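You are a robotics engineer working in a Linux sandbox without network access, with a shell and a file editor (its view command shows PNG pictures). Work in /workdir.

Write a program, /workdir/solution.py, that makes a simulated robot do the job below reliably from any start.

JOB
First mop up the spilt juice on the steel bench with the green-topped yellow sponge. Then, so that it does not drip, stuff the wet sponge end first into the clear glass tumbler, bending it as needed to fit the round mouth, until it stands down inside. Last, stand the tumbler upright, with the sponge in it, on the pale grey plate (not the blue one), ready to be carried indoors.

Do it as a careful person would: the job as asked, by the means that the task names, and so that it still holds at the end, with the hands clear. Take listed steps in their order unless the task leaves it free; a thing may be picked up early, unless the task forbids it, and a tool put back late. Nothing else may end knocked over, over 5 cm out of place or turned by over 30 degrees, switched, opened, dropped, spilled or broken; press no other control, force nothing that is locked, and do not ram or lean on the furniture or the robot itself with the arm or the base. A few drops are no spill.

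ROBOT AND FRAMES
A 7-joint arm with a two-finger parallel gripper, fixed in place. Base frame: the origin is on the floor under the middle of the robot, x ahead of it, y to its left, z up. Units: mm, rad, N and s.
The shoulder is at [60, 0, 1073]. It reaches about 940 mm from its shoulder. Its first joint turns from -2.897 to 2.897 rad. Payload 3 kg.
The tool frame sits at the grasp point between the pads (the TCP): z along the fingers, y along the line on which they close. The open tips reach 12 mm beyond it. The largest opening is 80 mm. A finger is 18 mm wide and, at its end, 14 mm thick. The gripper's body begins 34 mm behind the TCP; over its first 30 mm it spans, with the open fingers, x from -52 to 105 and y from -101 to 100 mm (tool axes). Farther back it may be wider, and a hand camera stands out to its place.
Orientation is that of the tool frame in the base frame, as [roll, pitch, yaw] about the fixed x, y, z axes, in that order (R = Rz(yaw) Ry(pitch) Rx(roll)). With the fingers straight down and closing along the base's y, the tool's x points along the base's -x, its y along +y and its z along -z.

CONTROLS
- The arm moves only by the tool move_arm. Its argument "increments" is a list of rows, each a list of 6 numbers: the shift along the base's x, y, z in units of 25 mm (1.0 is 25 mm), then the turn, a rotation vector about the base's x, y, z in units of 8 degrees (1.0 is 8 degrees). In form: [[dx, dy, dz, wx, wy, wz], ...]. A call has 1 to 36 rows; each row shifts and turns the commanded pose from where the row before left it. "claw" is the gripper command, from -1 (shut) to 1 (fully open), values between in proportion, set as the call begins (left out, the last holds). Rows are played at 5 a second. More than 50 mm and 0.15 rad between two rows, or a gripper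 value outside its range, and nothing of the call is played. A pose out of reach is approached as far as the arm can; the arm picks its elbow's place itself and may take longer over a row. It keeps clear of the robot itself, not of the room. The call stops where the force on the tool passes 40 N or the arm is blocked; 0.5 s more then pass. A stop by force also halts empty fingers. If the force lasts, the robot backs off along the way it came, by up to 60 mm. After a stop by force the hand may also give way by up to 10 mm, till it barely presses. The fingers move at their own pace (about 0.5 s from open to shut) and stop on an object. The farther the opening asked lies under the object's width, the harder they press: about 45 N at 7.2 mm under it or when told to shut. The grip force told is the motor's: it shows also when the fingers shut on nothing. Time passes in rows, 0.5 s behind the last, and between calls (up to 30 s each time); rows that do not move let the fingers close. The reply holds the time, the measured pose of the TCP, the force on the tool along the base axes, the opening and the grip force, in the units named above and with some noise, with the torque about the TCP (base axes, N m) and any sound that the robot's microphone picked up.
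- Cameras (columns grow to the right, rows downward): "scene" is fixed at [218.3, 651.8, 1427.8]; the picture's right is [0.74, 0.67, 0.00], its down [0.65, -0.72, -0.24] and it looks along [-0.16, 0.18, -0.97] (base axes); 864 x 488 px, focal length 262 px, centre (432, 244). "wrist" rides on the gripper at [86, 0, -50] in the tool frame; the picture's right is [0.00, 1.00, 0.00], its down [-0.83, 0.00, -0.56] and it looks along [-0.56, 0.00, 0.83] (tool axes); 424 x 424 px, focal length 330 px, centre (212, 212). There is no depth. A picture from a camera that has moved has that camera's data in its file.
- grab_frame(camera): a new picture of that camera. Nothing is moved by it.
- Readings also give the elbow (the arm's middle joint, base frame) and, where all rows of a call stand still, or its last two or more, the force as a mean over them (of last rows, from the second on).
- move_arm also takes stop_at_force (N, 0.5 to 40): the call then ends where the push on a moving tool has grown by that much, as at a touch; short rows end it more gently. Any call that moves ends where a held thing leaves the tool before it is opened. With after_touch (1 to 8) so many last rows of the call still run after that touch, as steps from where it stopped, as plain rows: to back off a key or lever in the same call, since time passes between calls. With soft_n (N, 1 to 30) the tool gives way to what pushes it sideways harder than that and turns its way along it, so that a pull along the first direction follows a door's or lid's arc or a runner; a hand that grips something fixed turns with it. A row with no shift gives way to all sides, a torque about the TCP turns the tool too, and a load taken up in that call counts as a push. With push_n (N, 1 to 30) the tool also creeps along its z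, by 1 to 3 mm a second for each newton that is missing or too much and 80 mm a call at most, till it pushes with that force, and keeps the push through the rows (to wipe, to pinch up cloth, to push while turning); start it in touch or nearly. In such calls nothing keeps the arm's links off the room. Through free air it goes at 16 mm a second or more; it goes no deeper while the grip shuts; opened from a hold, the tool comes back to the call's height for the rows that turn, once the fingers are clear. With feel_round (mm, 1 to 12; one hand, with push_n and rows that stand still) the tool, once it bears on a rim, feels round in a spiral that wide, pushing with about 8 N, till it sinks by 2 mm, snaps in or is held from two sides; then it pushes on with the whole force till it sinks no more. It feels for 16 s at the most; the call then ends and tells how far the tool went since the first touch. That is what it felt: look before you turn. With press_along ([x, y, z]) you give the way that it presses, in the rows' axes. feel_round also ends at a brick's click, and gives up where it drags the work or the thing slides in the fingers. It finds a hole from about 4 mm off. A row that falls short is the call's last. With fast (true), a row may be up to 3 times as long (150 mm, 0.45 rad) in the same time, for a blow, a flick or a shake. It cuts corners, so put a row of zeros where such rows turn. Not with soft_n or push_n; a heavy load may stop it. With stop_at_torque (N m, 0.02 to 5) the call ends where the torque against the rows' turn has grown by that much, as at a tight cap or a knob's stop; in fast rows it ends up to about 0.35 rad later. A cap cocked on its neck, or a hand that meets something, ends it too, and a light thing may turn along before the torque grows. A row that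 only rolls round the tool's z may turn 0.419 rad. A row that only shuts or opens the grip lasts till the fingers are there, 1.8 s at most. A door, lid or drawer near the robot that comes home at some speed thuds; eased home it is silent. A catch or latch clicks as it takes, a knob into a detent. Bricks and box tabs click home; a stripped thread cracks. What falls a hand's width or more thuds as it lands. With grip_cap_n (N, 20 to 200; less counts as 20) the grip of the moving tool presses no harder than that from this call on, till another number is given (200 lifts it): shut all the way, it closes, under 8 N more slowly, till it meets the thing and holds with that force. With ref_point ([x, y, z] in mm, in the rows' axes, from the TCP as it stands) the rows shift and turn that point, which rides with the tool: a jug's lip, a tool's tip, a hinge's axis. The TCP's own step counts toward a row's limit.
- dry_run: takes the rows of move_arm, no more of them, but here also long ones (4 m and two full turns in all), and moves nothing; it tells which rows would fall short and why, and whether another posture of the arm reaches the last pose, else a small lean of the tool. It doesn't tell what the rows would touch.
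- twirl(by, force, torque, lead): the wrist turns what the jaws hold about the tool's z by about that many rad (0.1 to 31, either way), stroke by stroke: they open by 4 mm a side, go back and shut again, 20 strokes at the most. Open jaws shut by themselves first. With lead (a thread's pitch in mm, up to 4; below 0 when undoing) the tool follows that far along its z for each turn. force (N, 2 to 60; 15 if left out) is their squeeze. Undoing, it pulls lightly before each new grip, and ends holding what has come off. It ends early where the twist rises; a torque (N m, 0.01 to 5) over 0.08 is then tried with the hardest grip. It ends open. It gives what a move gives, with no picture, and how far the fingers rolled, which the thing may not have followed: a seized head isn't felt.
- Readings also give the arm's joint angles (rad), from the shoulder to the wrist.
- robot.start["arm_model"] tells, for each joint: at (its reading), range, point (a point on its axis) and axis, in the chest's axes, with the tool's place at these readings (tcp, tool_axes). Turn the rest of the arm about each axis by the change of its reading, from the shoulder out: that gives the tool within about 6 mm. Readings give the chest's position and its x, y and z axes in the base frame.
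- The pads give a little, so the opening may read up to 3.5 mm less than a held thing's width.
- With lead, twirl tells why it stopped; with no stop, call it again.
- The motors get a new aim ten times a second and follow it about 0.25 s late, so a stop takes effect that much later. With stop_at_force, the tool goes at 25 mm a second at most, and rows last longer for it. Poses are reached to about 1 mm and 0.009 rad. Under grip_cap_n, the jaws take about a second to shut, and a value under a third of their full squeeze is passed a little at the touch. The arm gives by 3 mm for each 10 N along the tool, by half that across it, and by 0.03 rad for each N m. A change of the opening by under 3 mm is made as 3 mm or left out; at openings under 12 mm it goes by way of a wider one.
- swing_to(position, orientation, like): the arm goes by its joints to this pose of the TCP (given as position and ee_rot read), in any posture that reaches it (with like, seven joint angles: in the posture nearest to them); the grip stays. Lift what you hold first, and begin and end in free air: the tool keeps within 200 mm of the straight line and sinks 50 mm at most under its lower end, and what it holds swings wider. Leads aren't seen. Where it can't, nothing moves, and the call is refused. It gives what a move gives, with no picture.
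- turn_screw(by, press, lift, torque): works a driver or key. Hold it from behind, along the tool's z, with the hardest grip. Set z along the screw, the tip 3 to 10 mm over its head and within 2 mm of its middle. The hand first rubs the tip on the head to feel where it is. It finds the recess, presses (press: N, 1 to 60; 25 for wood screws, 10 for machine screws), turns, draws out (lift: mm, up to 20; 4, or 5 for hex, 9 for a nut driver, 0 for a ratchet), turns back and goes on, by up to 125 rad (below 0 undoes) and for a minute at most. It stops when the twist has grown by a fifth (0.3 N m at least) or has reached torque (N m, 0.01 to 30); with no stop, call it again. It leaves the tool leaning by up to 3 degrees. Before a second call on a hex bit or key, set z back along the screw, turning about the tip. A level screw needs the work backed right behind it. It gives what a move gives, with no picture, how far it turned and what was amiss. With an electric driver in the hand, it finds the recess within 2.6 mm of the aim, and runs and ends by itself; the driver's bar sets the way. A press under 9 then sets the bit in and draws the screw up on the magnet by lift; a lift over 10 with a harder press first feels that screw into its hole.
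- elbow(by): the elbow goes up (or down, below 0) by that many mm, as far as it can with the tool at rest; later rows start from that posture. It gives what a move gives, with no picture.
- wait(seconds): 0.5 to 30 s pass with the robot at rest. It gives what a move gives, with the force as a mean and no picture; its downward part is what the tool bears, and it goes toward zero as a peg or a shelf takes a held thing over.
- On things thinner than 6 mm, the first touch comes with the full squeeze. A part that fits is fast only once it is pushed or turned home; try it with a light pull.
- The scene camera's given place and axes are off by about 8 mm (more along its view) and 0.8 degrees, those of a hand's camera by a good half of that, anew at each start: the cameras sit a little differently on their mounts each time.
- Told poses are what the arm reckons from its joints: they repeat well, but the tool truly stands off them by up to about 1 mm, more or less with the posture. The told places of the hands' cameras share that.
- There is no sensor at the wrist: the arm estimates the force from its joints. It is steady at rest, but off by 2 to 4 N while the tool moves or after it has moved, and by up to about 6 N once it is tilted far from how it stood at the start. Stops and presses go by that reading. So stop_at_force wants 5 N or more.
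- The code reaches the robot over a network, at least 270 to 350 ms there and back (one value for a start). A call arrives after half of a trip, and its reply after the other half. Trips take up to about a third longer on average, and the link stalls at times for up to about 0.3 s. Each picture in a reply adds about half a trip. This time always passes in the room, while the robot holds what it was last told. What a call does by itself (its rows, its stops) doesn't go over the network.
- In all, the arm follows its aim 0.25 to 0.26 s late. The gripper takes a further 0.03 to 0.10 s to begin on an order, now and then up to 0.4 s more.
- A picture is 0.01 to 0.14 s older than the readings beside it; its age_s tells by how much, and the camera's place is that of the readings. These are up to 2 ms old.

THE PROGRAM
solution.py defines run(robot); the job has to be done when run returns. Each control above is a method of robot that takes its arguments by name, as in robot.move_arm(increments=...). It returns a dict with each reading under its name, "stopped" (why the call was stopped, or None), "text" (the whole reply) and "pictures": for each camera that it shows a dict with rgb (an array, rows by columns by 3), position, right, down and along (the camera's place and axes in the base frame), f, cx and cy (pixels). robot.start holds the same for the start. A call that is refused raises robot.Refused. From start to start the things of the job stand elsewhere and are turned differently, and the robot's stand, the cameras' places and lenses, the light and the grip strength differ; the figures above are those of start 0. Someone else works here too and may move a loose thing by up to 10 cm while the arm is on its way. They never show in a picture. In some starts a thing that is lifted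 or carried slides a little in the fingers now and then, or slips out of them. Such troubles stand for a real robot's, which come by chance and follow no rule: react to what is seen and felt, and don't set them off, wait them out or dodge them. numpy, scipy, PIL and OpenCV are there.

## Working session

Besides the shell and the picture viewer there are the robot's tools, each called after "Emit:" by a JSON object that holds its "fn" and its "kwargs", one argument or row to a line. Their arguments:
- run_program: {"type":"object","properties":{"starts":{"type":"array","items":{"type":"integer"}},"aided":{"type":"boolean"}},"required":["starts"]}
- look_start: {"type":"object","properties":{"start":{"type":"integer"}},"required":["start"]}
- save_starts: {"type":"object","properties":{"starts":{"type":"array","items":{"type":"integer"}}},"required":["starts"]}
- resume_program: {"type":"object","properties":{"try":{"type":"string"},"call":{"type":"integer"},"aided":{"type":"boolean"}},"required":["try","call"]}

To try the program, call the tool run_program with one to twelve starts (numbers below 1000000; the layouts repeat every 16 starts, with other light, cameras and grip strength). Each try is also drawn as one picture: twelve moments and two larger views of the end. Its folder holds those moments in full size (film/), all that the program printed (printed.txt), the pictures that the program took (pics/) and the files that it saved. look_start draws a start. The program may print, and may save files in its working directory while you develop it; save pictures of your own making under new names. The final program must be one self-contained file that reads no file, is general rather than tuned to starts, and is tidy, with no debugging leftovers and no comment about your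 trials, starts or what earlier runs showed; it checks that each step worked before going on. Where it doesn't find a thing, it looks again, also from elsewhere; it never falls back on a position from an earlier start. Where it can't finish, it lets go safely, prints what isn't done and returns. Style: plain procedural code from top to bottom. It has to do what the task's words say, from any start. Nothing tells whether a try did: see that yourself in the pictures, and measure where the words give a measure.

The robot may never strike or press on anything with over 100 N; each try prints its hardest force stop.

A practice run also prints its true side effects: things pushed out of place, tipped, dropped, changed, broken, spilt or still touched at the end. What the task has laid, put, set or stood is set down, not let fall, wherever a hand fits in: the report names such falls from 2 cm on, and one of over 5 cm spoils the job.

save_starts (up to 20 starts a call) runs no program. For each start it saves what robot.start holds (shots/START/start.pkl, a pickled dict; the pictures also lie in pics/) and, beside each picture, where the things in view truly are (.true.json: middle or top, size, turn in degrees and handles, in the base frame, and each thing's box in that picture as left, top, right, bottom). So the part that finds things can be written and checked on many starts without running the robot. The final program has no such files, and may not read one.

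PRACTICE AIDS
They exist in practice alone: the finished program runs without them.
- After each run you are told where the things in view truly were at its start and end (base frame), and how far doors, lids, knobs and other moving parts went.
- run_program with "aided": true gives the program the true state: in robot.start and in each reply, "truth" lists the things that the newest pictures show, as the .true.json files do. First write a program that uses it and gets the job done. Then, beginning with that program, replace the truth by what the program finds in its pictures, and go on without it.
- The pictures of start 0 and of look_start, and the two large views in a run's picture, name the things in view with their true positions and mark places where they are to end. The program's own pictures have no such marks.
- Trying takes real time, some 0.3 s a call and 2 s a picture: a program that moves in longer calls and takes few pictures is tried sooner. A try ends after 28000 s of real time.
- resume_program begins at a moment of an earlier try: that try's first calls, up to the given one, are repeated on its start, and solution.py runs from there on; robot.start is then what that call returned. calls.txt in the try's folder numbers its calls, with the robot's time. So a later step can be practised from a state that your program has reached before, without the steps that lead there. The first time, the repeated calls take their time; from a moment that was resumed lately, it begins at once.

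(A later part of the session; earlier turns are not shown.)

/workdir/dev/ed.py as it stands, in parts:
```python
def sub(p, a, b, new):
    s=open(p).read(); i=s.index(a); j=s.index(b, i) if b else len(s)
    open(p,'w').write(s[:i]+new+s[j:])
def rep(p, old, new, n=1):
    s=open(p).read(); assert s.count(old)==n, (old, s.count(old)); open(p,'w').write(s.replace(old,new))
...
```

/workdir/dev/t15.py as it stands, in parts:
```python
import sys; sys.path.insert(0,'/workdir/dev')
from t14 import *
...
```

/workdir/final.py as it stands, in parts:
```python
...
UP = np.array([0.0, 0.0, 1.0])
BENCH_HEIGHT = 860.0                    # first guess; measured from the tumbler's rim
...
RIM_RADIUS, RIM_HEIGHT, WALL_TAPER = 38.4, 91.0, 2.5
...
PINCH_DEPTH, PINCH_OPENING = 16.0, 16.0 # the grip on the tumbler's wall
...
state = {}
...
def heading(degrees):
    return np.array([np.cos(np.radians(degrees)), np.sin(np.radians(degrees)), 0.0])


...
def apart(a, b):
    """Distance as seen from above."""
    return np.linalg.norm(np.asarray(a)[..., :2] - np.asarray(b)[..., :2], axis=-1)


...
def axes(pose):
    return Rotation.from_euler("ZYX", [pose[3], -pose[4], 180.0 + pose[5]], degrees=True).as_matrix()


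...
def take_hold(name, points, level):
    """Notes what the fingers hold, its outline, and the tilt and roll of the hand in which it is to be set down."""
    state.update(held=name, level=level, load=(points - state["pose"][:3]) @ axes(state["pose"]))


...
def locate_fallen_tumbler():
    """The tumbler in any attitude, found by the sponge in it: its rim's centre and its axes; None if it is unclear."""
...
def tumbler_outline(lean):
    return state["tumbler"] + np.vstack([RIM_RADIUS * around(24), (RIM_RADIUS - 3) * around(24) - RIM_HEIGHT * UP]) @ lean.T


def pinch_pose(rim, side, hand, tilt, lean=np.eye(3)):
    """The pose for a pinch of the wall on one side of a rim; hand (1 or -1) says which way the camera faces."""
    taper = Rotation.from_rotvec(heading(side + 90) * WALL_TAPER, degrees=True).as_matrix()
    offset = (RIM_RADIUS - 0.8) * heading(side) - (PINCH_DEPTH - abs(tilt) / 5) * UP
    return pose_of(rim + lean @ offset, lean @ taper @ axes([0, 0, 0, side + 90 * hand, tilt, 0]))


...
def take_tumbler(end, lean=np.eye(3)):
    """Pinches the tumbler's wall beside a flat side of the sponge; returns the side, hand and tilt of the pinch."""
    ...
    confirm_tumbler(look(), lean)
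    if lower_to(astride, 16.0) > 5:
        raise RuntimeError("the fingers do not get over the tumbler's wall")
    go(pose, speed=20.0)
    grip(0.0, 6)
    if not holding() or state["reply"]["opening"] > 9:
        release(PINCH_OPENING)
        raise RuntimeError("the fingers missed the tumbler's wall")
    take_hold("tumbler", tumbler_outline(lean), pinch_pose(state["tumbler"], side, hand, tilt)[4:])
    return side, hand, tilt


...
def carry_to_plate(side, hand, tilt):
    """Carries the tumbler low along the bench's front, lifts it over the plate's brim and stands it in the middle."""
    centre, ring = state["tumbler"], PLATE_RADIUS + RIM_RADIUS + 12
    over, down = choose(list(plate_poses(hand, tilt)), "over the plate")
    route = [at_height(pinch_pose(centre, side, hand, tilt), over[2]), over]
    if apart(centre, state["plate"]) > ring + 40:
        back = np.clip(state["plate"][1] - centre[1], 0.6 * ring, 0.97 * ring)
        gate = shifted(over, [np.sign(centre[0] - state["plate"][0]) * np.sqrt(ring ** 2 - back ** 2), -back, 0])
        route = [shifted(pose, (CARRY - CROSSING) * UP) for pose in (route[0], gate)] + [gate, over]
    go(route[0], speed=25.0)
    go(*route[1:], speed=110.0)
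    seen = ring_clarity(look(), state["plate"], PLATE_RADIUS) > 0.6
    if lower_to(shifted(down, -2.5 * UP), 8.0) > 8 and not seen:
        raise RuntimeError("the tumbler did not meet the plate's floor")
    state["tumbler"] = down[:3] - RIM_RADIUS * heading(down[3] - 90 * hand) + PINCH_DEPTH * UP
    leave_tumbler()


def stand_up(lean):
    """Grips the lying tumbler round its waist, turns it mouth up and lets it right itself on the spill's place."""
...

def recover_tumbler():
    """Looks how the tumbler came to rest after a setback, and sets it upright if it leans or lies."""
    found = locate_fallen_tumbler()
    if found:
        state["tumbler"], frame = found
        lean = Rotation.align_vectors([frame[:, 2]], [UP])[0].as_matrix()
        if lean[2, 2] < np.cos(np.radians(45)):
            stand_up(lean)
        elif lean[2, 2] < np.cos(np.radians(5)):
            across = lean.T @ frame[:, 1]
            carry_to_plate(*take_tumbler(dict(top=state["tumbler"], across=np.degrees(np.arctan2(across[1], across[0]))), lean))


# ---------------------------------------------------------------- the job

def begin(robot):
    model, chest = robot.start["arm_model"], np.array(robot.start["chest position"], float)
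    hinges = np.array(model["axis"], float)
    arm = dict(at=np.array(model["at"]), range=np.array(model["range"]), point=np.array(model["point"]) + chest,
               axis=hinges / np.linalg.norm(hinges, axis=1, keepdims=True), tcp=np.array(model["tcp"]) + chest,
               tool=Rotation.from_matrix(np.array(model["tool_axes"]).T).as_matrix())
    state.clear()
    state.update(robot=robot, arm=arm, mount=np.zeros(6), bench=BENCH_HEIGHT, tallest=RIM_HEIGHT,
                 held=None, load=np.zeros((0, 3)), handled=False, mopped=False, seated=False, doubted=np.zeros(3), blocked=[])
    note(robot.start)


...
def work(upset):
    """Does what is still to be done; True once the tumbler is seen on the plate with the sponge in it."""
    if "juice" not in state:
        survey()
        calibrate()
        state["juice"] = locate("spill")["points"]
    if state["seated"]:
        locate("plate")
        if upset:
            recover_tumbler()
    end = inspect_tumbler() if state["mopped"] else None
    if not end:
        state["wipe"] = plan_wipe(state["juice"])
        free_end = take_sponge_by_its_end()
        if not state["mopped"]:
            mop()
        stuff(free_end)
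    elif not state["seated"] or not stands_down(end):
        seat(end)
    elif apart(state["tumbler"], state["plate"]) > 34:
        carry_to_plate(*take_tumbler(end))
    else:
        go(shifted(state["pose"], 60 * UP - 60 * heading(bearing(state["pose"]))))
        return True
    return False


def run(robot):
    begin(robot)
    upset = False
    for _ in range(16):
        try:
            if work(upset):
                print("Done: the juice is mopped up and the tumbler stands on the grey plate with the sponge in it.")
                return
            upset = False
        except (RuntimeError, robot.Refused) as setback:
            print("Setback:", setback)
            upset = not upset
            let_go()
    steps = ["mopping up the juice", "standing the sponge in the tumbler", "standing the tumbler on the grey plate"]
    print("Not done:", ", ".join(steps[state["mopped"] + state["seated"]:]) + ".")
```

```bash
cd /workdir && cat src/2_vision.py
```

```text
# ---------------------------------------------------------------- pictures

def mounted(view, mount=None):
    """Place and axes (right, down, along) of the wrist camera, corrected for how it sits on its mount."""
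    mount = state["mount"] if mount is None else mount
    return view["origin"] + view["frame"] @ mount[:3], view["frame"] @ cv2.Rodrigues(np.radians(mount[3:]))[0]


def to_pixels(view, points, mount=None):
    origin, frame = mounted(view, mount)
    local = (points - origin) @ frame
    return view["centre"] + view["f"] * local[..., :2] / np.maximum(local[..., 2:], 1.0)


def to_plane(view, pixels, point, normal=UP, mount=None):
    """Where the sight lines through the pixels meet a plane."""
    origin, frame = mounted(view, mount)
    pixels = (np.asarray(pixels, float) - view["centre"]) / view["f"]
    sight = np.concatenate([pixels, np.ones_like(pixels[..., :1])], -1) @ frame.T
    return origin + sight * (((point - origin) @ normal) / (sight @ normal))[..., None]


def make_view(picture, opening):
    rgb = picture["rgb"].astype(np.float32)
    rows, columns = np.indices(rgb.shape[:2])
    fingers = (rows > 0.68 * rgb.shape[0]) & (np.abs(columns - picture["cx"]) > 1.65 * opening - 40)
    soft = cv2.GaussianBlur(rgb, (0, 0), 1.0) + 4
    tint = np.log(soft[..., [0, 2]] / soft[..., [1]])
    steel = ~fingers & (np.abs(tint - [-0.03, 0.08]).max(-1) < 0.16) & (soft.max(-1) < 235) & (soft.min(-1) > 35)
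    cast = np.median(tint[steel], axis=0) if steel.mean() > 0.03 else np.array([-0.03, 0.08])
    return dict(
        origin=np.array(picture["position"], float), f=picture["f"], centre=np.array([picture["cx"], picture["cy"]]) - 0.5,
        frame=Rotation.from_matrix(np.array([picture["right"], picture["down"], picture["along"]]).T).as_matrix(),
        rgb=picture["rgb"], free=~fingers, light=np.log(rgb.mean(-1) + 8),
        red=(tint[..., 0] - cast[0]).astype(np.float32), blue=(tint[..., 1] - cast[1]).astype(np.float32))


def look():
    return make_view(state["robot"].grab_frame(camera="wrist")["pictures"]["wrist"], state["reply"]["opening"])


def sample(view, layer, points):
    """A layer of the picture at points in the room; NaN where the camera does not show them."""
    pixels = to_pixels(view, points).astype(np.float32)
    layer = np.where(view["free"], layer, np.nan).astype(np.float32)
    return cv2.remap(layer, pixels[..., 0], pixels[..., 1], cv2.INTER_LINEAR, borderValue=np.nan)


def grid(centre, half, step, z):
    offsets = np.arange(-half, half + step / 2, step)
    x, y = np.meshgrid(centre[0] + offsets, centre[1] + offsets)
    return np.stack([x, y, np.full_like(x, z)], -1)


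def circle_votes(view, z, radii, near, reach, step, vote):
    """For each centre on a grid, the best mean vote of the picture along circles about it."""
    margin = int(max(radii) / step) + 6
    count = 2 * int(reach / step) + 1
    points = grid(near, (margin + count // 2) * step, step, z)
    pixels_per_step = step * view["f"] / np.linalg.norm(np.r_[near[:2], z] - view["origin"])
    light = sample(view, cv2.GaussianBlur(view["light"], (0, 0), 0.5 * pixels_per_step), points)
    best = np.zeros((count, count))
    for radius in radii:
        total, seen = np.zeros((count, count), np.float32), np.zeros((count, count), np.float32)
        for way in around(60):
            def at(out, aside=0.0):
                x, y = margin + way[:2] * (radius / step + out) + aside * np.array([-way[1], way[0]])
                return cv2.warpAffine(light, np.array([[1, 0, -x], [0, 1, -y]]), (count, count))
            votes = vote(at)
            shown = np.isfinite(votes)
            total += np.where(shown, votes, 0)
            seen += shown
        best = np.maximum(best, total / np.maximum(seen, 45))
    return best, points[margin:-margin, margin:-margin]


def dark_line(at):
    return np.clip(np.minimum(at(-2.5), at(2.5)) - at(0), -0.05, 0.08) / 0.08


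def find_rim(view, near, reach, least=0.45):
    """The tumbler's rim as a thin dark ring: its centre, how clear it is, and its pixels."""
    on_plate = "plate" in state and apart(near, state["plate"]) < PLATE_RADIUS
    z = state["bench"] + PLATE_FLOOR * on_plate + RIM_HEIGHT
    votes, centres = circle_votes(view, z, RIM_RADIUS + np.array([-2, -0.7, 0.7, 2]), near, reach, 1.5, dark_line)
    centre, score = centres[np.unravel_index(votes.argmax(), votes.shape)], votes.max()
    if score < least:
        return None
    ways, radii = around(120), RIM_RADIUS + np.arange(-8, 8.01, 0.25)
    light = sample(view, view["light"], centre + ways[:, None] * radii[:, None])
    light = ndimage.gaussian_filter(light, (0.7, 3), mode=("wrap", "nearest"), truncate=2)
    depth = np.nan_to_num(np.minimum(light[:, :-28], light[:, 28:]) - light[:, 14:-14], nan=-1.0)
    points = (centre + ways * radii[14:-14][depth.argmax(1), None])[depth.max(1) > 0.03]
    if len(points) < 30:
        return None
    fit = least_squares(lambda c: np.hypot(*(points[:, :2] - c[:2]).T) - c[2], np.r_[centre[:2], RIM_RADIUS],
                        loss="cauchy", f_scale=0.4)
    points = points[np.abs(fit.fun) < 1.2]
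    if len(points) < 30:
        return None
    return dict(centre=np.r_[fit.x[:2], z], radius=fit.x[2], score=score, pixels=to_pixels(view, points), view=view)


def fit_mount(rims):
    """How the camera sits on its mount, from several views of the rim: mount, rim centre, misfit."""
    def misfit(x):
        return [apart(to_plane(rim["view"], rim["pixels"], x[6:9], mount=x[:6]), x[6:9]) - RIM_RADIUS for rim in rims]

    guess = np.r_[np.zeros(6), rims[0]["centre"]]
    spread = np.r_[4, 4, 4, 0.4, 0.4, 0.4, 100, 100, 0.5]
    fit = least_squares(lambda x: np.r_[np.concatenate(misfit(x)) / 2.5, (x - guess) / spread], guess,
                        x_scale=spread, loss="soft_l1")
    return fit.x[:6], fit.x[6:], np.median(np.abs(np.concatenate(misfit(fit.x))))


def clean_edge(at):
    across, along = np.abs(at(1) - at(-1)), np.abs(at(0, 1) - at(0, -1))
    return np.clip(across - 2 * along, -0.05, 0.05) / 0.05


def find_plate(view, near, reach):
    """The round edge of a plate that is pale and has no colour."""
    z = state["bench"] + PLATE_HEIGHT
    votes, centres = circle_votes(view, z, PLATE_RADIUS + np.array([-2.5, 0.0, 2.5]), near, reach, 2.5, clean_edge)
    for _ in range(4):
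        best = np.unravel_index(votes.argmax(), votes.shape)
        centre, score = centres[best], votes[best]
        face = centre + around(40)[:, None] * np.array([[90.0], [105.0], [120.0]])
        colour = np.hypot(sample(view, view["red"], face), sample(view, view["blue"], face))
        if score > 0.3 and (colour < 0.2).sum() > 0.85 * np.isfinite(colour).sum() > 0:
            return dict(centre=centre, score=score)
        votes[np.linalg.norm(centres - centre, axis=-1) < 40] = 0
    return None


def sponge_colours(view):
    green = (view["red"] < -0.28) & (view["blue"] < -0.15)
    yellow = (view["blue"] < np.where(view["rgb"][..., 1] > 235, -0.22, -0.5)) & (view["red"] < 0.27) & ~green
    return green, yellow


def blobs(mask, least):
    count, labels, stats, _ = cv2.connectedComponentsWithStats(mask.astype(np.uint8), connectivity=4)
    return [labels == k for k in range(1, count) if stats[k, cv2.CC_STAT_AREA] >= least]


def outline(mask):
    contours = cv2.findContours(mask.astype(np.uint8), cv2.RETR_EXTERNAL, cv2.CHAIN_APPROX_NONE)[0]
    return max(contours, key=len)[:, 0].astype(float)


def cut_off(view, mask):
    """Whether a patch runs out of the picture or behind a finger."""
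    shown = cv2.erode(view["free"].astype(np.uint8), np.ones((5, 5)), borderValue=0)
    return bool((mask & (shown == 0)).any())


def block(centre, az, length, width, low, high):
    """Points on the outline of an upright block with rounded corners."""
    ways = around(24)
    ring = np.sign(ways + [1e-6, 1e-6, 0]) * [length / 2 - 7, width / 2 - 7, 0] + 7 * ways
    ring = ring @ axes([0, 0, 0, az, 0, 180]).T + [centre[0], centre[1], 0]
    return np.vstack([ring + low * UP, ring + high * UP])


def fit_block(view, mask, length, width, low, high):
    """Fits the block's silhouette to a patch: centre, heading of its length, misfit in mm."""
    ways, edge = around(32)[:, :2], outline(mask)
    extent = (edge @ ways.T).max(0) + 0.4
    points = to_plane(view, edge, UP * (low + high) / 2)
    scale = np.linalg.norm(points.mean(0) - view["origin"]) / view["f"]
    (x, y), _, angle = cv2.minAreaRect(points[:, :2].astype(np.float32))
    fits = [least_squares(
        lambda p: scale * ((to_pixels(view, block(p, p[2], length, width, low, high)) @ ways.T).max(0) - extent),
        [x, y, az], diff_step=1e-4, max_nfev=15) for az in (angle + 360, angle + 450)]
    fit = min(fits, key=lambda fit: fit.cost)
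    return fit.x[:2], fit.x[2] % 180, float(np.sqrt(np.mean(fit.fun ** 2)))


def find_sponge(view, near, reach):
    """The sponge as it lies: green side up or, after a fall, on another side."""
    green, yellow = sponge_colours(view)
    bench, (length, width, thickness) = state["bench"], SPONGE
    both = cv2.morphologyEx((green | yellow).astype(np.uint8), cv2.MORPH_CLOSE, np.ones((3, 3))) > 0
    found = []
    for mask in blobs(both, 250):
        if apart(to_plane(view, outline(mask).mean(0), UP * (bench + thickness)), near) > reach:
            continue
        tries = [(top, length, width, thickness - GREEN_LAYER, thickness, 0.0) for top in blobs(mask & green, 0.35 * mask.sum())]
        if state["handled"]:
            tries += [(mask, a, b, 0, c, 1.0) for a, b, c in
                      ((length, width, thickness), (length, thickness, width), (width, thickness, length))]
        for patch, a, b, low, high, doubt in tries:
            centre, az, misfit = fit_block(view, patch, a, b, bench + low, bench + high)
            score = (1 - (misfit + doubt) / 10) * (0.5 if cut_off(view, patch) else 1.0)
            found.append(dict(centre=np.r_[centre, bench + high / 2], az=az, size=np.array([a, b, high]), score=score))
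    return max((sponge for sponge in found if sponge["score"] > 0.1), key=lambda sponge: sponge["score"], default=None)


def fit_loose_sponge(views, near):
    """The sponge in any attitude, from its silhouettes: centre, and axes along its width, thickness and length."""
    ways, extents = around(32)[:, :2], []
    for view in views:
        through_glass = (view["red"] + view["blue"] < -0.17) & (view["red"] < 0.27)
        coloured = cv2.morphologyEx(through_glass.astype(np.uint8), cv2.MORPH_OPEN, np.ones((5, 5)))
        edges = [outline(patch) for patch in blobs(cv2.morphologyEx(coloured, cv2.MORPH_CLOSE, np.ones((9, 9))), 1500)]
        if not edges:
            raise RuntimeError("the sponge is not to be seen")
        extents.append((min(edges, key=lambda edge: apart(edge.mean(0), to_pixels(view, near))) @ ways.T).max(0))
    shape = block([0, 0], 0, SPONGE[1], SPONGE[2], -SPONGE[0] / 2, SPONGE[0] / 2)

    def misfit(x):
        points = x[:3] + shape @ cv2.Rodrigues(x[3:])[0].T
        return np.concatenate([(to_pixels(view, points) @ ways.T).max(0) - extent for view, extent in zip(views, extents)])

    starts = Rotation.from_euler("ZXZ", list(itertools.product((0, 45, 90, 135), (10, 80), (0, 90))), degrees=True)
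    fits = [least_squares(misfit, np.r_[near, start], x_scale=[50, 50, 50, 1, 1, 1], loss="soft_l1", max_nfev=30)
            for start in starts.as_rotvec()]
    best = min(fits, key=lambda fit: fit.cost).x
    return best[:3], cv2.Rodrigues(best[3:])[0]


def fit_loose_rim(views, centre, frame):
    """The rim in any attitude, as the dark ring nearest to a guess: how clear it is, its centre and its axes."""
    lines = [np.minimum(cv2.morphologyEx(cv2.GaussianBlur(view["light"], (0, 0), 1.0), cv2.MORPH_BLACKHAT, np.ones((9, 9))), 0.25)
             for view in views]
    ring, x = RIM_RADIUS * around(90)[None], np.zeros(5)

    def placed(x):
        return centre + frame @ x[:3], frame @ cv2.Rodrigues(np.r_[x[3:] / RIM_RADIUS, 0.0])[0]

    def faintness(x, layers):
        middle, turn = placed(x)
        return x @ x / 2000 - 4 * np.mean([np.nan_to_num(sample(view, layer, middle + ring @ turn.T)) for view, layer in zip(views, layers)])

    for blur in (4.0, 2.0, 0.7):
        layers = [cv2.GaussianBlur(line, (0, 0), blur) for line in lines]
        fit = minimize(faintness, x, (layers,), "Nelder-Mead", options=dict(initial_simplex=x + np.vstack([np.zeros(5), blur * np.eye(5)]), xatol=0.1))
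        x = fit.x
    return (-fit.fun, *placed(x))


def find_spill(view, near, reach):
    """A flat orange patch with bare steel all round it."""
    points = grid(near, reach, 1.0, state["bench"])
    red, blue = sample(view, view["red"], points), sample(view, view["blue"], points)
    orange = red - blue
    light = sample(view, cv2.GaussianBlur(view["light"], (0, 0), 2.0), points)
    rough = np.hypot(*np.gradient(light)) > 0.03
    found = []
    for mask in blobs(cv2.morphologyEx((orange > 0.2).astype(np.uint8), cv2.MORPH_OPEN, np.ones((3, 3))), 600):
        away = cv2.distanceTransform((~mask).astype(np.uint8), cv2.DIST_L2, 3)
        ring = (away > 8) & (away < 28)
        steel = ((np.hypot(red, blue) < 0.13) & ~rough)[ring].mean()
        hue = np.median(red[mask] / orange[mask])
        plump = cv2.distanceTransform(mask.astype(np.uint8), cv2.DIST_L2, 3).max()
        if mask.sum() < 25000 and plump > 12 and 0.25 < hue < 0.62 and steel > 0.6:
            found.append(dict(centre=points[mask].mean(0), points=points[mask], score=steel, hue=hue))
    return max(found, key=lambda spill: spill["score"], default=None)


def held_patch(view):
    """The pixels of the held sponge: those like the middle of the picture, which it fills, in colour or in darkness."""
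    middle = np.s_[190:270, 170:254]
    tint, light = np.dstack([view["red"], view["blue"]]), cv2.GaussianBlur(view["light"], (0, 0), 1.0)
    own, shade, bright = np.median(tint[middle], axis=(0, 1)), np.median(light[middle]), np.percentile(light, 85)
    alike = (np.linalg.norm(tint - own, axis=-1) < 0.45 * np.linalg.norm(own)) & (np.linalg.norm(own) > 0.3)
    yellow = sponge_colours(view)[1]
    if bright - shade > 1.5:
        alike |= light < 0.55 * shade + 0.45 * bright
    elif yellow[middle].mean() > 0.2:
        alike |= yellow
    alike = cv2.morphologyEx(alike.astype(np.uint8), cv2.MORPH_CLOSE, np.ones((3, 3)))
    return max(blobs(cv2.morphologyEx(alike, cv2.MORPH_OPEN, np.ones((9, 9))), 8000),
               key=lambda patch: patch[middle].sum(), default=np.zeros(alike.shape, bool))


def sponge_in_hand(view, width=None):
    """The free end of the sponge that is held by its other end, in tool axes; None if its outline is unclear.

    While the sponge still lies flat its width is measured; later that width tells how far the end droops.
    """
    tool, tcp, patch = axes(state["pose"]), state["pose"][:3], held_patch(view)
    edge = outline(patch)[::2] if patch.any() else np.zeros((0, 2))
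    edge = edge[(edge[:, 1] < 215) & (edge.min(1) > 1)]
    if len(edge) < 100:
        return None

    def face(x):
        return Rotation.from_euler("YZ", [-END_TILT - (x[3] if width else 0), -x[2]], degrees=True).as_matrix() * [1, -1, -1]

    def on_face(x):
        frame = tool @ face(x)
        anchor = tcp + (SPONGE[2] - GRIP_HEIGHT) * frame[:, 2]
        return ((to_plane(view, edge, anchor, frame[:, 2]) - anchor) @ frame)[:, :2] - x[:2]

    def misfit(x):
        flat = on_face(x)
        beyond = np.stack([flat[:, 0], np.abs(flat[:, 1]) - (width or x[3]) / 2], -1) + 7
        return np.linalg.norm(np.maximum(beyond, 0), axis=1) + np.minimum(beyond.max(1), 0) - 7

    fits, bounds = [], ([40, -25, -25, -20 if width else 50], [110, 25, 25, 35 if width else 80])
    for reach, last in itertools.product((92.0, 80.0, 68.0), (-6.0, 2.0, 12.0) if width else [SPONGE[1] + 2]):
        x = [reach, 0.0, 0.0, last]
        for scale in (1.5, 0.3):
            fit = least_squares(misfit, x, bounds=bounds, loss="cauchy", f_scale=scale, max_nfev=15)
            x = fit.x
        fits.append(fit)
    fit = min(fits, key=lambda fit: fit.cost)
    along, across = on_face(fit.x)[np.abs(fit.fun) < 0.6].T
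    if min((along > -1).sum(), ((along < -7) & (across > 0)).sum(), ((along < -7) & (across < 0)).sum()) < 14:
        return None
    return dict(tip=face(fit.x) @ [fit.x[0], fit.x[1], SPONGE[2] / 2 + 1 - GRIP_HEIGHT], along=face(fit.x)[:, 0],
                reach=fit.x[0], skew=fit.x[2], droop=fit.x[3] if width else 0.0, width=width or fit.x[3])


def ring_clarity(view, centre, radius, lean=np.eye(3)):
    """How clearly (up to 1) a ring shows about that place, in the parts that the sponge does not hide."""
    down, right = np.gradient(cv2.GaussianBlur(view["light"], (0, 0), 1.2))
    grain = [cv2.GaussianBlur(layer, (0, 0), 2.5) for layer in (right ** 2 - down ** 2, 2 * right * down, right ** 2 + down ** 2)]
    sponge = held_patch(view) if state["held"] == "sponge" else np.logical_or(*sponge_colours(view))
    ways = around(120) @ lean.T
    rings = grid(centre, 6.0, 1.0, centre[2]).reshape(-1, 1, 3) + radius * ways
    pixels = to_pixels(view, rings)
    run = np.roll(pixels, 1, axis=1) - np.roll(pixels, -1, axis=1)
    angle = 2 * np.arctan2(run[..., 0], -run[..., 1])
    even, odd, strength = (sample(view, layer, rings) for layer in grain)
    votes = (even * np.cos(angle) + odd * np.sin(angle)) / (strength + 0.012 ** 2)
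    behind = (ways @ (view["origin"] - centre) < 0.5 * apart(view["origin"], centre)) | (radius > apart(view["origin"], centre))
    hidden = behind & (sample(view, cv2.dilate(sponge.astype(np.uint8), np.ones((11, 11))), rings) > 0)
    length = np.linalg.norm(run, axis=-1) / 2 * (np.isfinite(votes) & ~hidden)
    return float(((np.nan_to_num(votes) * length).sum(1) / np.maximum(length.sum(1), 110)).max())


def sponge_in_tumbler(view):
    """The upper end of a sponge that stands in the tumbler, seen from straight above, or None."""
    coloured = cv2.morphologyEx(np.logical_or(*sponge_colours(view)).astype(np.uint8), cv2.MORPH_OPEN, np.ones((5, 5)))
    level = state["tumbler"] + SEATED_HEIGHT * UP
    for patch in sorted(blobs(coloured, 1500), key=np.sum, reverse=True):
        points = to_plane(view, outline(patch), level)
        middle, sides, angle = cv2.minAreaRect(points[:, :2].astype(np.float32))
        if apart(middle, level) < 22 and 52 < max(sides) < 110 and min(sides) < 0.85 * max(sides):
            lens = mounted(view)[0]
            share = SPONGE[1] / max(sides)
            top = lens + (np.r_[middle, level[2]] - lens) * share
            return dict(top=top, across=angle + (90.0 if sides[0] > sides[1] else 0.0))
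    return None
```

```bash
cd /workdir && cat src/3_seek.py; cat build.sh; cat dev/fault.py dev/f1.py; cat dev/ed.py; cat dev/rec.sh; ls; ls dev
```

```text
# ---------------------------------------------------------------- finding things

def view_pose(target, distance, az, tilt, pixel=(212, 170)):
    """The pose from which the wrist camera shows the target at that pixel and distance."""
    pose = np.array([0, 0, 0, az, tilt, 0], float)
    sight = np.array([(pixel[0] - 212) / 330, (pixel[1] - 212) / 330, 1.0])
    pose[:3] = target - axes(pose) @ (LENS_AT + LENS_AXES @ sight / np.linalg.norm(sight) * distance)
    return pose


def look_at(target, distance, slack=15.0, side=None, pixel=(212, 170), slant=0.0):
    """A picture of a point, from as near to that slant off the vertical as is easy; slack is the angle that costs 1."""
    upright = 34.0 + np.degrees(np.arctan((pixel[1] - 212) / 330))
    options = []
    for turn, off in itertools.product(np.arange(-270, 1, 30), (0, 8, 16, 28, 40, -16, -28)):
        pose = raised(view_pose(target, distance, bearing(target) + turn, upright - off, pixel))
        cost = abs(off - slant) / slack + (turning(pose) if side is None else abs(turn - side) / 30)
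        options.append((cost + (3 * max(0.0, heading(pose[3])[1]) if state["held"] else 0.0), [pose]))
    travel(choose(options, "to look from")[0])
    return look()


def overviews():
    """Pictures of the bench from high up, one after another, from ever more places."""
    shoulder = state["arm"]["point"][0] * [1, 1, 0]
    for turn, out, side, tilt in ((95, 520, -180, 10), (68, 540, -180, 10), (48, 610, -180, 5), (60, 640, -90, 20),
                                  (85, 640, -90, 20), (110, 600, -120, 15), (35, 620, -180, 0), (75, 430, -180, 20)):
        travel(np.r_[shoulder + out * heading(turn) + (state["bench"] + 355) * UP, turn + side, tilt, 0])
        yield look()


def middle_of(view):
    return to_plane(view, [212, 180], UP * state["bench"])


def search(name, view, near=None, reach=340.0):
    """Looks for one of the things in a picture; it has a centre and a score from 0 to 1."""
    finder = dict(tumbler=find_rim, plate=find_plate, sponge=find_sponge, spill=find_spill)[name]
    return finder(view, middle_of(view) if near is None else near, reach)


def locate(name, slack=15.0, least=0.5):
    """Finds a thing from close by: where it was last seen, about there, or anywhere on the bench."""
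    distance = dict(tumbler=200.0, plate=400.0, sponge=300.0, spill=280.0)[name]

    def guesses():
        if name in state:
            yield state[name]
            found = search(name, look_at(state[name], 400.0), state[name], 220.0)
            if found:
                yield found["centre"]
        for view in overviews():
            found = search(name, view)
            if found:
                yield found["centre"]

    for guess in guesses():
        for _ in range(3):
            found = search(name, look_at(guess, distance, slack), guess, 130.0)
            if not found:
                break
            centred, guess = apart(found["centre"], guess) < 0.1 * distance, found["centre"]
            if centred and found["score"] > least:
                state[name] = guess
                return found
    raise RuntimeError("the %s is not to be seen" % name)


def locate_fallen_tumbler():
    """The tumbler in any attitude, found by the sponge in it: its rim's centre and its axes; None if it is unclear."""
    state["sponge"] = np.r_[state["tumbler"][:2], state["bench"] + SPONGE[2]]
    near = np.r_[locate("sponge", least=0.1)["centre"][:2], state["bench"] + 55]
    views = [look_at(near, 230.0, side=side, slant=28.0) for side in (-270, -180, -90, 0)]
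    centre, frame = fit_loose_sponge(views, near)
    fits = [fit_loose_rim(views, centre + sign * (SPONGE[0] / 2 - SEATED_HEIGHT) * frame[:, 2], frame * [1, sign, sign])
            for sign in (1, -1)]
    clarity, rim, frame = max(fits, key=lambda fit: fit[0])
    return (rim, frame) if clarity > 0.25 and frame[2, 2] > -0.4 else None


def doubt(name):
    """Stops for a new search after an unclear picture, unless such a search has found the thing in this very place."""
    if apart(state[name], state["doubted"]) > 6:
        state["doubted"] = state[name]
        raise RuntimeError("the %s is not seen where it was" % name)


def confirm_tumbler(view, lean=np.eye(3)):
    if ring_clarity(view, state["tumbler"] + UP, RIM_RADIUS + 0.5, lean) < 0.7:
        doubt("tumbler")


def survey():
    """Rough places of all four things."""
    best = {}
    for count, view in enumerate(overviews(), 1):
        for name in ("tumbler", "plate", "sponge", "spill"):
            found = search(name, view)
            if found and (name not in best or found["score"] > best[name]["score"]):
                best[name] = found
        if count >= 3 and len(best) == 4:
            break
    state.update({name: found["centre"] for name, found in best.items()})
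    for name in ("tumbler", "plate", "sponge", "spill"):
        if name not in best:
            locate(name)


def calibrate():
    """Views the tumbler's rim from several sides, which gives the camera's mount and the bench's height."""
    for _ in range(3):
        rims = [locate("tumbler")]
        for side, distance, pixel in ((-180, 240, (212, 140)), (-120, 190, (150, 150)), (-60, 230, (270, 130)),
                                      (0, 200, (212, 200))):
            view = look_at(state["tumbler"], distance, 30.0, side, pixel)
            rims.append(find_rim(view, state["tumbler"], 25.0))
        rims = [rim for rim in rims if rim]
        mount, centre, misfit = fit_mount(rims) if len(rims) >= 4 else (None, None, np.inf)
        if misfit < 0.9:
            state.update(mount=mount, tumbler=centre, bench=centre[2] - RIM_HEIGHT)
            return
    raise RuntimeError("the views of the tumbler do not agree")
#!/bin/bash
cd /workdir; cat src/[0-9]*.py > final.py; if [ "$1" = final ]; then cp final.py solution.py; else cat final.py dev/footer.py "$@" > solution.py; fi; python3 -m py_compile solution.py

# ---- fault injection: (function, what, amount), each used once, in order
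import inspect as _ins
_LAYOUT = {598:0,564:1,543:2,314:3,423:4,556:5,492:6,404:7,685:8,392:9,568:10,619:11,405:12,451:13,399:14,577:15}
_todo = []
_ga = _Spy.__getattr__
def _getattr(s, n):
    call = _ga(s, n)
    if n != "move_arm": return call
    def faulty(**k):
        stack = [f.function for f in _ins.stack(0)]
        rows = k["increments"]
        if _todo and _todo[0][1] == "drop" and _todo[0][0] in stack and state["held"] and len(rows) > 7 and (_todo[0][2] <= 1 or np.abs(np.array(rows)[:, :2].sum(0)).max() > 2):
            where = _todo.pop(0)[2]
            if where > 1:   # distance of the TCP from the plate's middle
                path = state["pose"][:3] + 25 * np.cumsum(np.array(rows)[:, :3], 0)
                R = axes(state["pose"]); off = R @ state["load"].mean(0)
                turns = np.cumsum(np.array(rows)[:, 5]) * 8
                centres = path + np.array([Rotation.from_euler("z", a, degrees=True).apply(off) for a in turns])
                d = apart(centres, state["plate"]); m = int(np.argmax(d < where))
                if d[m] >= where or m == 0: _todo.insert(0, ("carry_to_plate", "drop", where)); return call(**k)
                share = (d[m - 1] - where) / (d[m - 1] - d[m])
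                rows = rows[:m] + [list(np.array(rows[m]) * share)]
            else: rows = rows[:max(1, int(len(rows) * where))]
            call(increments=rows)
            op = 0 if state["held"] == "tumbler" else SPONGE_OPENING
            _w("FAULT drop", state["held"])
            call(increments=[[0.0] * 6] * 5, claw=1.0 if op else -0.7)
            if not op: call(increments=[[0, 0, 1.0, 0, 0, 0]])
            r = dict(call(increments=[[0.0] * 6] * 4, claw=op / 40 - 1)); r["stopped"] = "the held thing left the tool"; r["gripper_force"] = 0.0
            return r
        return call(**k)
    return faulty
_Spy.__getattr__ = _getattr
def _inject(name):
    f = globals()[name]
    def g(*a, **k):
        if _todo and _todo[0][0] == name and _todo[0][1] != "drop":
            _, what, d = _todo.pop(0); _w("FAULT shift", what, d)
            state[what] = state[what] + np.r_[d, 0]
            if what == "sponge": a[0]["centre"] = state[what]
            if what == "tumbler" and isinstance(a[0], dict) and "top" in a[0]: a[0]["top"] = a[0]["top"] + np.r_[d, 0]
        return f(*a, **k)
    g.__name__ = name
    globals()[name] = g
for _n in ("stuff", "seat", "take_tumbler", "carry_to_plate", "take_sponge"): _inject(_n)
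_survey = survey
def survey():
    _survey()
    x = [t for t in state["robot"].start["truth"] if t["name"] == "sponge"] or [v["truth"]["sponge"] for v in _views if "sponge" in v["truth"]]
    _todo[:] = FAULTS[_LAYOUT[int(round(x[0]["centre"][0]))]]
FAULTS = {k: [("carry_to_plate", "drop", d)] for k, d in {0: 148, 1: 138, 2: 160, 3: 142, 4: 150, 5: 125, 6: 140, 7: 155, 8: 110, 9: 140, 10: 150, 11: 165, 12: 90, 13: 133, 14: 150, 15: 136}.items()}
def sub(p, a, b, new):
    s=open(p).read(); i=s.index(a); j=s.index(b, i) if b else len(s)
    open(p,'w').write(s[:i]+new+s[j:])
def rep(p, old, new, n=1):
    s=open(p).read(); assert s.count(old)==n, (old, s.count(old)); open(p,'w').write(s.replace(old,new))
H,A,V,S,J=['/workdir/src/'+f for f in ('0_head.py','1_arm.py','2_vision.py','3_seek.py','4_job.py')]
#!/bin/bash
# recovery summary
for r in "$@"; do echo "== $r"; awk '/> take_tumbler/{f=1} f' runs/$r/log.txt | grep -E "FAULT|PRINT|fit_loose|> stand_up|> carry|lower_to|ring_cl|find_sponge|stopped|tilt[0-9]" | grep -v "as much as was asked" | sed -E 's/ q \[[^]]*\]//; s/\.0([],])/\1/g; s/^ +//; s/ ser\[[^]]*\]//; s/, \[\[.*//; s/c[0-9]+ look #[0-9]+ spo\[[^]]*\] //; s/ size:\[([^]]*)\]/ \1/' | awk '$0!=p{print} {p=$0}' | head -${N:-22} | cut -c1-130; done
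__pycache__
build.sh
dev
final.py
pics
runs
shots
solution.py
src
start0
_st.py
base.py
consts.py
e1.py
e2.py
e3.py
e4.py
e5.py
e6.py
ed.py
f1.py
fault.py
footer.py
io_.py
kin.py
lg.sh
mont.py
motion.py
r1.py
rec.sh
rs.py
sm.py
t1.py
t10.py
t11.py
t12.py
t13.py
t14.py
t15.py
t2.py
t3.py
t4.py
t5.py
t6.py
t7.py
t8.py
t9.py
tv.py
vision.py
vw.py
```

```bash
cd /workdir && cat > /tmp/e.py <<'EOF'
import sys; sys.path.insert(0,'/workdir/dev')
from ed import *
sub(J, "def recover_tumbler():", "\n\n# ---------------------------------------------------------------- the job", '''def recover_tumbler():
    """Looks how the tumbler came to rest after a setback; stands it up if it lies, or else takes it as it leans."""
    found = locate_fallen_tumbler()
    if not found:
        return
    state["tumbler"], frame = found
    lean = Rotation.align_vectors([frame[:, 2]], [UP])[0].as_matrix()
    if lean[2, 2] < np.cos(np.radians(45)):
        stand_up(lean)
    elif not state["placed"] or lean[2, 2] < np.cos(np.radians(5)):
        across = lean.T @ frame[:, 1]
        end = dict(top=state["tumbler"], across=np.degrees(np.arctan2(across[1], across[0])))
        carry_to_plate(*take_tumbler(end, lean if lean[2, 2] < np.cos(np.radians(5)) else np.eye(3)))
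''')
rep(J, '''    take_hold("tumbler", tumbler_outline(lean), pinch_pose(state["tumbler"], side, hand, tilt)[4:])
''', '''    take_hold("tumbler", tumbler_outline(lean), pinch_pose(state["tumbler"], side, hand, tilt)[4:])
''')
rep(A, '''    state.update(held=name, level=level, load=(points - state["pose"][:3]) @ axes(state["pose"]))''',
 '''    state.update(held=name, level=level, load=(points - state["pose"][:3]) @ axes(state["pose"]), placed=False)''')
rep(J, '''    state["tumbler"] = down[:3] - RIM_RADIUS * heading(down[3] - 90 * hand) + PINCH_DEPTH * UP
''', '''    state.update(tumbler=down[:3] - RIM_RADIUS * heading(down[3] - 90 * hand) + PINCH_DEPTH * UP, placed=True)
''')
rep(J, '''    state.update(robot=robot, arm=arm, mount=np.zeros(6), bench=BENCH_HEIGHT, tallest=RIM_HEIGHT,
                 held=None, load=np.zeros((0, 3)), handled=False, mopped=False, seated=False, doubted=np.zeros(3), blocked=[])''',
'''    state.update(robot=robot, arm=arm, mount=np.zeros(6), bench=BENCH_HEIGHT, tallest=RIM_HEIGHT,
                 held=None, load=np.zeros((0, 3)), doubted=np.zeros(3), blocked=[],
                 handled=False, mopped=False, seated=False, placed=False)''')
rep(J, '''    elif apart(state["tumbler"], state["plate"]) > 34:''', '''    elif not state["placed"] or apart(state["tumbler"], state["plate"]) > 34:''')
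rep(J, "            upset = not upset\n", "            upset = True\n")
EOF
python3 /tmp/e.py && ./build.sh dev/fault.py dev/f1.py && cat dev/footer.py | head -120
```

```text
# ---- development logging
import functools as _ft, pickle as _pk, time as _tm, traceback as _tb
_log = open("log.txt", "w"); _views = []; _depth = [0]; _calls = [0]
def _fmt(x):
    if isinstance(x, dict): return "{" + ", ".join("%s:%s" % (k, _fmt(v)) for k, v in x.items() if k not in ("view", "pixels", "points", "rgb", "free", "light", "red", "blue", "frame")) + "}" if "rgb" not in x else "view#%s" % x.get("n")
    if isinstance(x, np.ndarray): return str(np.round(x, 1).tolist()) if x.size < 12 else "arr%s" % (x.shape,)
    if isinstance(x, (float, np.floating)): return "%.2f" % x
    if isinstance(x, (tuple, list)): return "(" + ", ".join(_fmt(v) for v in x[:6]) + ")"
    return getattr(x, "__name__", None) or str(x)
def _w(*a): _log.write(" " * _depth[0] + " ".join(str(x) for x in a) + "\n"); _log.flush()
def _trace(name, enter):
    f = globals()[name]
    @_ft.wraps(f)
    def g(*a, **k):
        if enter: _w(">", name, "t=%s" % state["reply"]["clock"], _fmt(a) if name in ("locate",) else ""); _depth[0] += 1
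        try: r = f(*a, **k)
        finally: _depth[0] -= enter
        if not enter or r is not None and name != "locate": _w("=", name, _fmt(a[0]) if a and isinstance(a[0], dict) and "rgb" in a[0] else "", _fmt(r))
        return r
    globals()[name] = g
for _n in "survey calibrate locate stand_up recover_tumbler topple take_sponge lay_sponge_on_spill lower_onto_spill mop stuff seat take_tumbler carry_to_plate let_go".split(): _trace(_n, 1)
for _n in "fit_loose_sponge fit_loose_rim find_rim find_plate find_sponge find_spill fit_mount sponge_in_hand ring_clarity sponge_in_tumbler juice_left plan_wipe lower_to".split(): _trace(_n, 0)
class _Spy:
    def __init__(s, r): s.r = r; s.start = r.start; s.Refused = r.Refused
    def __getattr__(s, n):
        def call(**k):
            _calls[0] += 1
            r = getattr(s.r, n)(**k)
            if n == "grab_frame":
                tr = {t["name"]: t for t in r.get("truth", [])}
                _views.append(dict(cam=r["pictures"][k["camera"]], truth=tr, state={a: b for a, b in state.items() if a not in ("robot", "arm", "reply")}, opening=state["reply"]["opening"]))
                _w("c%d look #%d" % (_calls[0], len(_views) - 1), *["%s%s%s" % (a[:3], tr[a]["centre"], " tilt%s" % tr[a]["tilt"] if tr[a].get("tilt") else "") for a in ("sponge", "tumbler", "serving plate") if a in tr])
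            elif "position" in r:
                e = np.degrees(r["ee_rot"])
                _w("c%d %s n=%d t=%s" % (_calls[0], n, len(k.get("increments", [])), r["clock"]), r["position"], "az%.0f tl%.0f" % (e[2], -e[1]), "F", r["force"], "op", r["opening"], "gf", r["gripper_force"], "q", np.round(r["joint angles"], 1).tolist(), r["stopped"] or "", r.get("sound", ""), r["text"][:300].replace("\n"," ") if "short" in r["text"] or "reach" in r["text"] else "")
            return r
        return call
_look = look
def look():
    v = _look(); v["n"] = len(_views) - 1; return v
_print = print
def print(*a): _w("PRINT", *a); _print(*a)
_run = run
def run(robot):
    try: _run(_Spy(robot))
    except Exception: _w(_tb.format_exc()); raise
    finally: _pk.dump(_views, open("views.pkl", "wb"))
```

Emit:
{"fn": "run_program", "kwargs": {
  "starts": [85,88,92,93,94,95],
  "aided": true
}}

```text
start 85: the program ran to its end; ended at 275 s after 106 calls; force stops 0; side effects: none; picture: runs/022_start85/film.png
truly, at the start (base frame, mm): sponge middle [556.0, 620.0, 876.0]; glass top [377.0, 679.0, 872.0], turned 138.0 degrees; tumbler middle [377.0, 679.0, 906.0], turned 138.0 degrees; serving plate middle [80.0, 800.0, 872.0], turned 0.0 degrees
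truly, at the end (base frame, mm): sponge middle [80.0, 805.0, 926.0]; glass top [80.0, 804.0, 878.0], turned 103.0 degrees; tumbler middle [80.0, 804.0, 912.0], turned 103.0 degrees; serving plate middle [80.0, 800.0, 872.0], turned 0.0 degrees
truly, parts that move: smoker box lid turns from 0 (shut) to 110 (open) degrees: -0 at the start, -0 to -0 on the way, -0 at the end; left bench drawer slides from 0 (shut) to 380 (open) mm: 0 at the start, 0 to 0 on the way, 0 at the end; right bench drawer slides from 0 (shut) to 380 (open) mm: 0 at the start, 0 to 0 on the way, 0 at the end
Setback: the tumbler slipped out of the fingers
Done: the juice is mopped up and the tumbler stands on the grey plate with the sponge in it.

start 88: the program ran to its end; ended at 266 s after 105 calls; force stops 0; side effects: none; picture: runs/022_start88/film.png
truly, at the start (base frame, mm): sponge middle [685.0, 610.0, 876.0]; glass top [355.0, 621.0, 872.0], turned 174.0 degrees; tumbler middle [355.0, 621.0, 906.0], turned 174.0 degrees; serving plate middle [76.0, 821.0, 872.0], turned 169.0 degrees
truly, at the end (base frame, mm): sponge middle [76.0, 823.0, 926.0]; tumbler middle [77.0, 822.0, 912.0], turned 148.0 degrees; serving plate middle [76.0, 821.0, 872.0], turned 169.0 degrees; smoker box lid middle [430.0, 786.0, 908.0], turned to -0.0 degrees (shut 0.0, open 110.0)
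truly, parts that move: smoker box lid turns from 0 (shut) to 110 (open) degrees: -0 at the start, -0 to -0 on the way, -0 at the end; left bench drawer slides from 0 (shut) to 380 (open) mm: 0 at the start, 0 to 0 on the way, 0 at the end
Setback: the tumbler slipped out of the fingers
Done: the juice is mopped up and the tumbler stands on the grey plate with the sponge in it.

start 92: the program ran to its end; ended at 621 s after 263 calls; force stops 0; side effects: glass tipped; glass was dropped, not set down; tumbler was let fall 6 cm into its place; picture: runs/022_start92/film.png
truly, at the start (base frame, mm): sponge middle [405.0, 483.0, 876.0]; glass top [348.0, 664.0, 872.0], turned 173.0 degrees; tumbler middle [348.0, 664.0, 906.0], turned 173.0 degrees; serving plate middle [51.0, 851.0, 872.0], turned -178.0 degrees
truly, at the end (base frame, mm): sponge middle [54.0, 866.0, 904.0]; glass top [62.0, 819.0, 902.0], turned -130.0 degrees; tumbler middle [56.0, 853.0, 904.0], turned -130.0 degrees; serving plate middle [51.0, 851.0, 872.0], turned -178.0 degrees; hickory chunk middle [315.0, 990.0, 898.0], turned 90.0 degrees; water jug middle [60.0, 1140.0, 965.0], turned -40.0 degrees; hickory chunk middle [330.0, 975.0, 878.0], turned 0.0 degrees; wood chunk bowl middle [330.0, 990.0, 894.0], turned 0.0 degrees; smoker box lid middle [430.0, 786.0, 908.0], turned to -0.0 degrees (shut 0.0, open 110.0); smoker box middle [430.0, 790.0, 883.0], turned 0.0 degrees; grease can middle [255.0, 1165.0, 915.0], turned 0.0 degrees
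truly, parts that move: smoker box lid turns from 0 (shut) to 110 (open) degrees: -0 at the start, -0 to -0 on the way, -0 at the end; left bench drawer slides from 0 (shut) to 380 (open) mm: 0 at the start, 0 to 0 on the way, 0 at the end
Setback: the tumbler slipped out of the fingers
Setback: no clear pose in reach to grip the fallen tumbler
Setback: no clear pose in reach to grip the fallen tumbler
Setback: no clear pose in reach to grip the fallen tumbler
Setback: no clear pose in reach to grip the fallen tumbler
Setback: no clear pose in reach to grip the fallen tumbler
Setback: no clear pose in reach to grip the fallen tumbler
Setback: no clear pose in reach to grip the fallen tumbler
Setback: no clear pose in reach to grip the fallen tumbler
Setback: no clear pose in reach to grip the fallen tumbler
Setback: no clear pose in reach to grip the fallen tumbler
Setback: no clear pose in reach to grip the fallen tumbler
Setback: no clear pose in reach to grip the fallen tumbler
Setback: no clear pose in reach to grip the fallen tumbler
Not done: standing the tumbler on the grey plate.

start 93: the program ran to its end; ended at 269 s after 107 calls; force stops 1, the hardest at 40 N; side effects: none; picture: runs/022_start93/film.png
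truly, at the start (base frame, mm): sponge middle [451.0, 536.0, 876.0]; glass top [283.0, 487.0, 872.0], turned 103.0 degrees; tumbler middle [283.0, 487.0, 906.0], turned 103.0 degrees; serving plate middle [30.0, 750.0, 872.0], turned 0.0 degrees
truly, at the end (base frame, mm): sponge middle [32.0, 755.0, 926.0]; glass top [32.0, 754.0, 878.0], turned 79.0 degrees; tumbler middle [32.0, 754.0, 912.0], turned 79.0 degrees; serving plate middle [31.0, 750.0, 872.0], turned -1.0 degrees
truly, parts that move: smoker box lid turns from 0 (shut) to 110 (open) degrees: -0 at the start, -0 to -0 on the way, -0 at the end; left bench drawer slides from 0 (shut) to 380 (open) mm: 0 at the start, 0 to 0 on the way, 0 at the end
Setback: the tumbler slipped out of the fingers
Done: the juice is mopped up and the tumbler stands on the grey plate with the sponge in it.

start 94: the program ran to its end; ended at 321 s after 120 calls; force stops 0; side effects: none; picture: runs/022_start94/film.png
truly, at the start (base frame, mm): sponge middle [399.0, 517.0, 876.0]; glass top [360.0, 663.0, 872.0], turned 28.0 degrees; tumbler middle [360.0, 663.0, 906.0], turned 28.0 degrees; serving plate middle [39.0, 851.0, 872.0], turned -7.0 degrees
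truly, at the end (base frame, mm): sponge middle [40.0, 855.0, 926.0]; tumbler middle [40.0, 855.0, 912.0], turned 137.0 degrees; serving plate middle [39.0, 851.0, 872.0], turned -6.0 degrees; smoker box lid middle [380.0, 786.0, 908.0], turned to -0.0 degrees (shut 0.0, open 110.0); smoker box middle [380.0, 790.0, 883.0], turned 0.0 degrees
truly, parts that move: smoker box lid turns from 0 (shut) to 110 (open) degrees: -0 at the start, -0 to -0 on the way, -0 at the end
Setback: the tumbler slipped out of the fingers
Done: the juice is mopped up and the tumbler stands on the grey plate with the sponge in it.

start 95: the program ran to its end; ended at 295 s after 119 calls; force stops 0; side effects: none; picture: runs/022_start95/film.png
truly, at the start (base frame, mm): sponge middle [577.0, 598.0, 876.0]; glass top [327.0, 608.0, 872.0], turned 69.0 degrees; tumbler middle [327.0, 608.0, 906.0], turned 69.0 degrees; serving plate middle [59.0, 815.0, 872.0], turned 106.0 degrees
truly, at the end (base frame, mm): sponge middle [62.0, 820.0, 925.0]; glass top [61.0, 819.0, 878.0], turned -144.0 degrees; tumbler middle [61.0, 819.0, 912.0], turned -144.0 degrees; serving plate middle [59.0, 815.0, 872.0], turned 106.0 degrees
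truly, parts that move: smoker box lid turns from 0 (shut) to 110 (open) degrees: -0 at the start, -0 to -0 on the way, -0 at the end; left bench drawer slides from 0 (shut) to 380 (open) mm: 0 at the start, 0 to 0 on the way, 0 at the end
Setback: the tumbler slipped out of the fingers
Done: the juice is mopped up and the tumbler stands on the grey plate with the sponge in it.
```

```bash
cd /workdir && ls runs | tail -8 && N=30 dev/rec.sh 022_start92 022_start93
```

```text
020_start80
021_start22
022_start85
022_start88
022_start92
022_start93
022_start94
022_start95
== 022_start92
= ring_clarity view#24 0.85
= lower_to  3.38
> carry_to_plate t=185.8 
FAULT drop tumbler
PRINT Setback: the tumbler slipped out of the fingers
tum[56, 853, 904] tilt87
= find_sponge view#26 None
tum[56, 853, 904] tilt87
= find_sponge view#27 {centre:[58, 881.1, 874.9], az:99.55, 92.5, 62.5, 30, score:0.65}
tum[56, 853, 904] tilt87
= find_sponge view#28 {centre:[59.8, 867.7, 874.9], az:105.94, 92.5, 62.5, 30, score:0.44}
tum[56, 853, 904] tilt87
= fit_loose_sponge  ([55.9, 865.5, 901]
= fit_loose_rim  (0.30, [48.1, 898, 906.4]
= fit_loose_rim  (0.40, [58.3, 830.5, 891.8]
> stand_up t=242.2 
PRINT Setback: no clear pose in reach to grip the fallen tumbler
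tum[56, 853, 904] tilt87
= find_sponge view#34 {centre:[57.9, 871.2, 874.9], az:98.85, 92.5, 62.5, 30, score:0.62}
tum[56, 853, 904] tilt87
= find_sponge view#35 {centre:[62, 872.2, 891.2], az:111.08, 92.5, 30, 62.5, score:0.36}
tum[56, 853, 904] tilt87
= fit_loose_sponge  ([55.8, 865.6, 900.8]
= fit_loose_rim  (0.31, [48.5, 898.4, 910.3]
= fit_loose_rim  (0.41, [58.2, 830.6, 891.1]
> stand_up t=273.5 
PRINT Setback: no clear pose in reach to grip the fallen tumbler
tum[56, 853, 904] tilt87
= find_sponge view#41 {centre:[57.5, 871.7, 874.9], az:98.78, 92.5, 62.5, 30, score:0.62}
tum[56, 853, 904] tilt87
== 022_start93
= ring_clarity view#24 0.92
= lower_to  1.51
c69 move_arm n=6 t=170.8 [299.5, 454.4, 934.5] az26 tl0 F [0.4, 1, 1.2] op 3.3 gf 2.0 stopped in row 1: the force on the tool pass
> carry_to_plate t=173.2 
FAULT drop tumbler
PRINT Setback: the tumbler slipped out of the fingers
tum[60, 629, 931] tilt8
= find_sponge view#26 {centre:[55.5, 658.2, 891.2], az:2.95, 92.5, 30, 62.5, score:0.64}
tum[60, 629, 931] tilt8
= find_sponge view#27 {centre:[58.5, 630.8, 891.2], az:1.29, 92.5, 30, 62.5, score:0.50}
tum[60, 629, 931] tilt8
= fit_loose_sponge  ([60, 631, 946]
= fit_loose_rim  (0.71, [57.7, 634.8, 976.3]
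= fit_loose_rim  (0.28, [61, 622.2, 910.8]
tum[60, 629, 931] tilt8
= ring_clarity view#32 0.94
= lower_to  2.04
> carry_to_plate t=238.2 
tum[32, 749, 962] tilt1
= ring_clarity view#33 0.77
= lower_to  3.81
PRINT Done: the juice is mopped up and the tumbler stands on the grey plate with the sponge in it.
```

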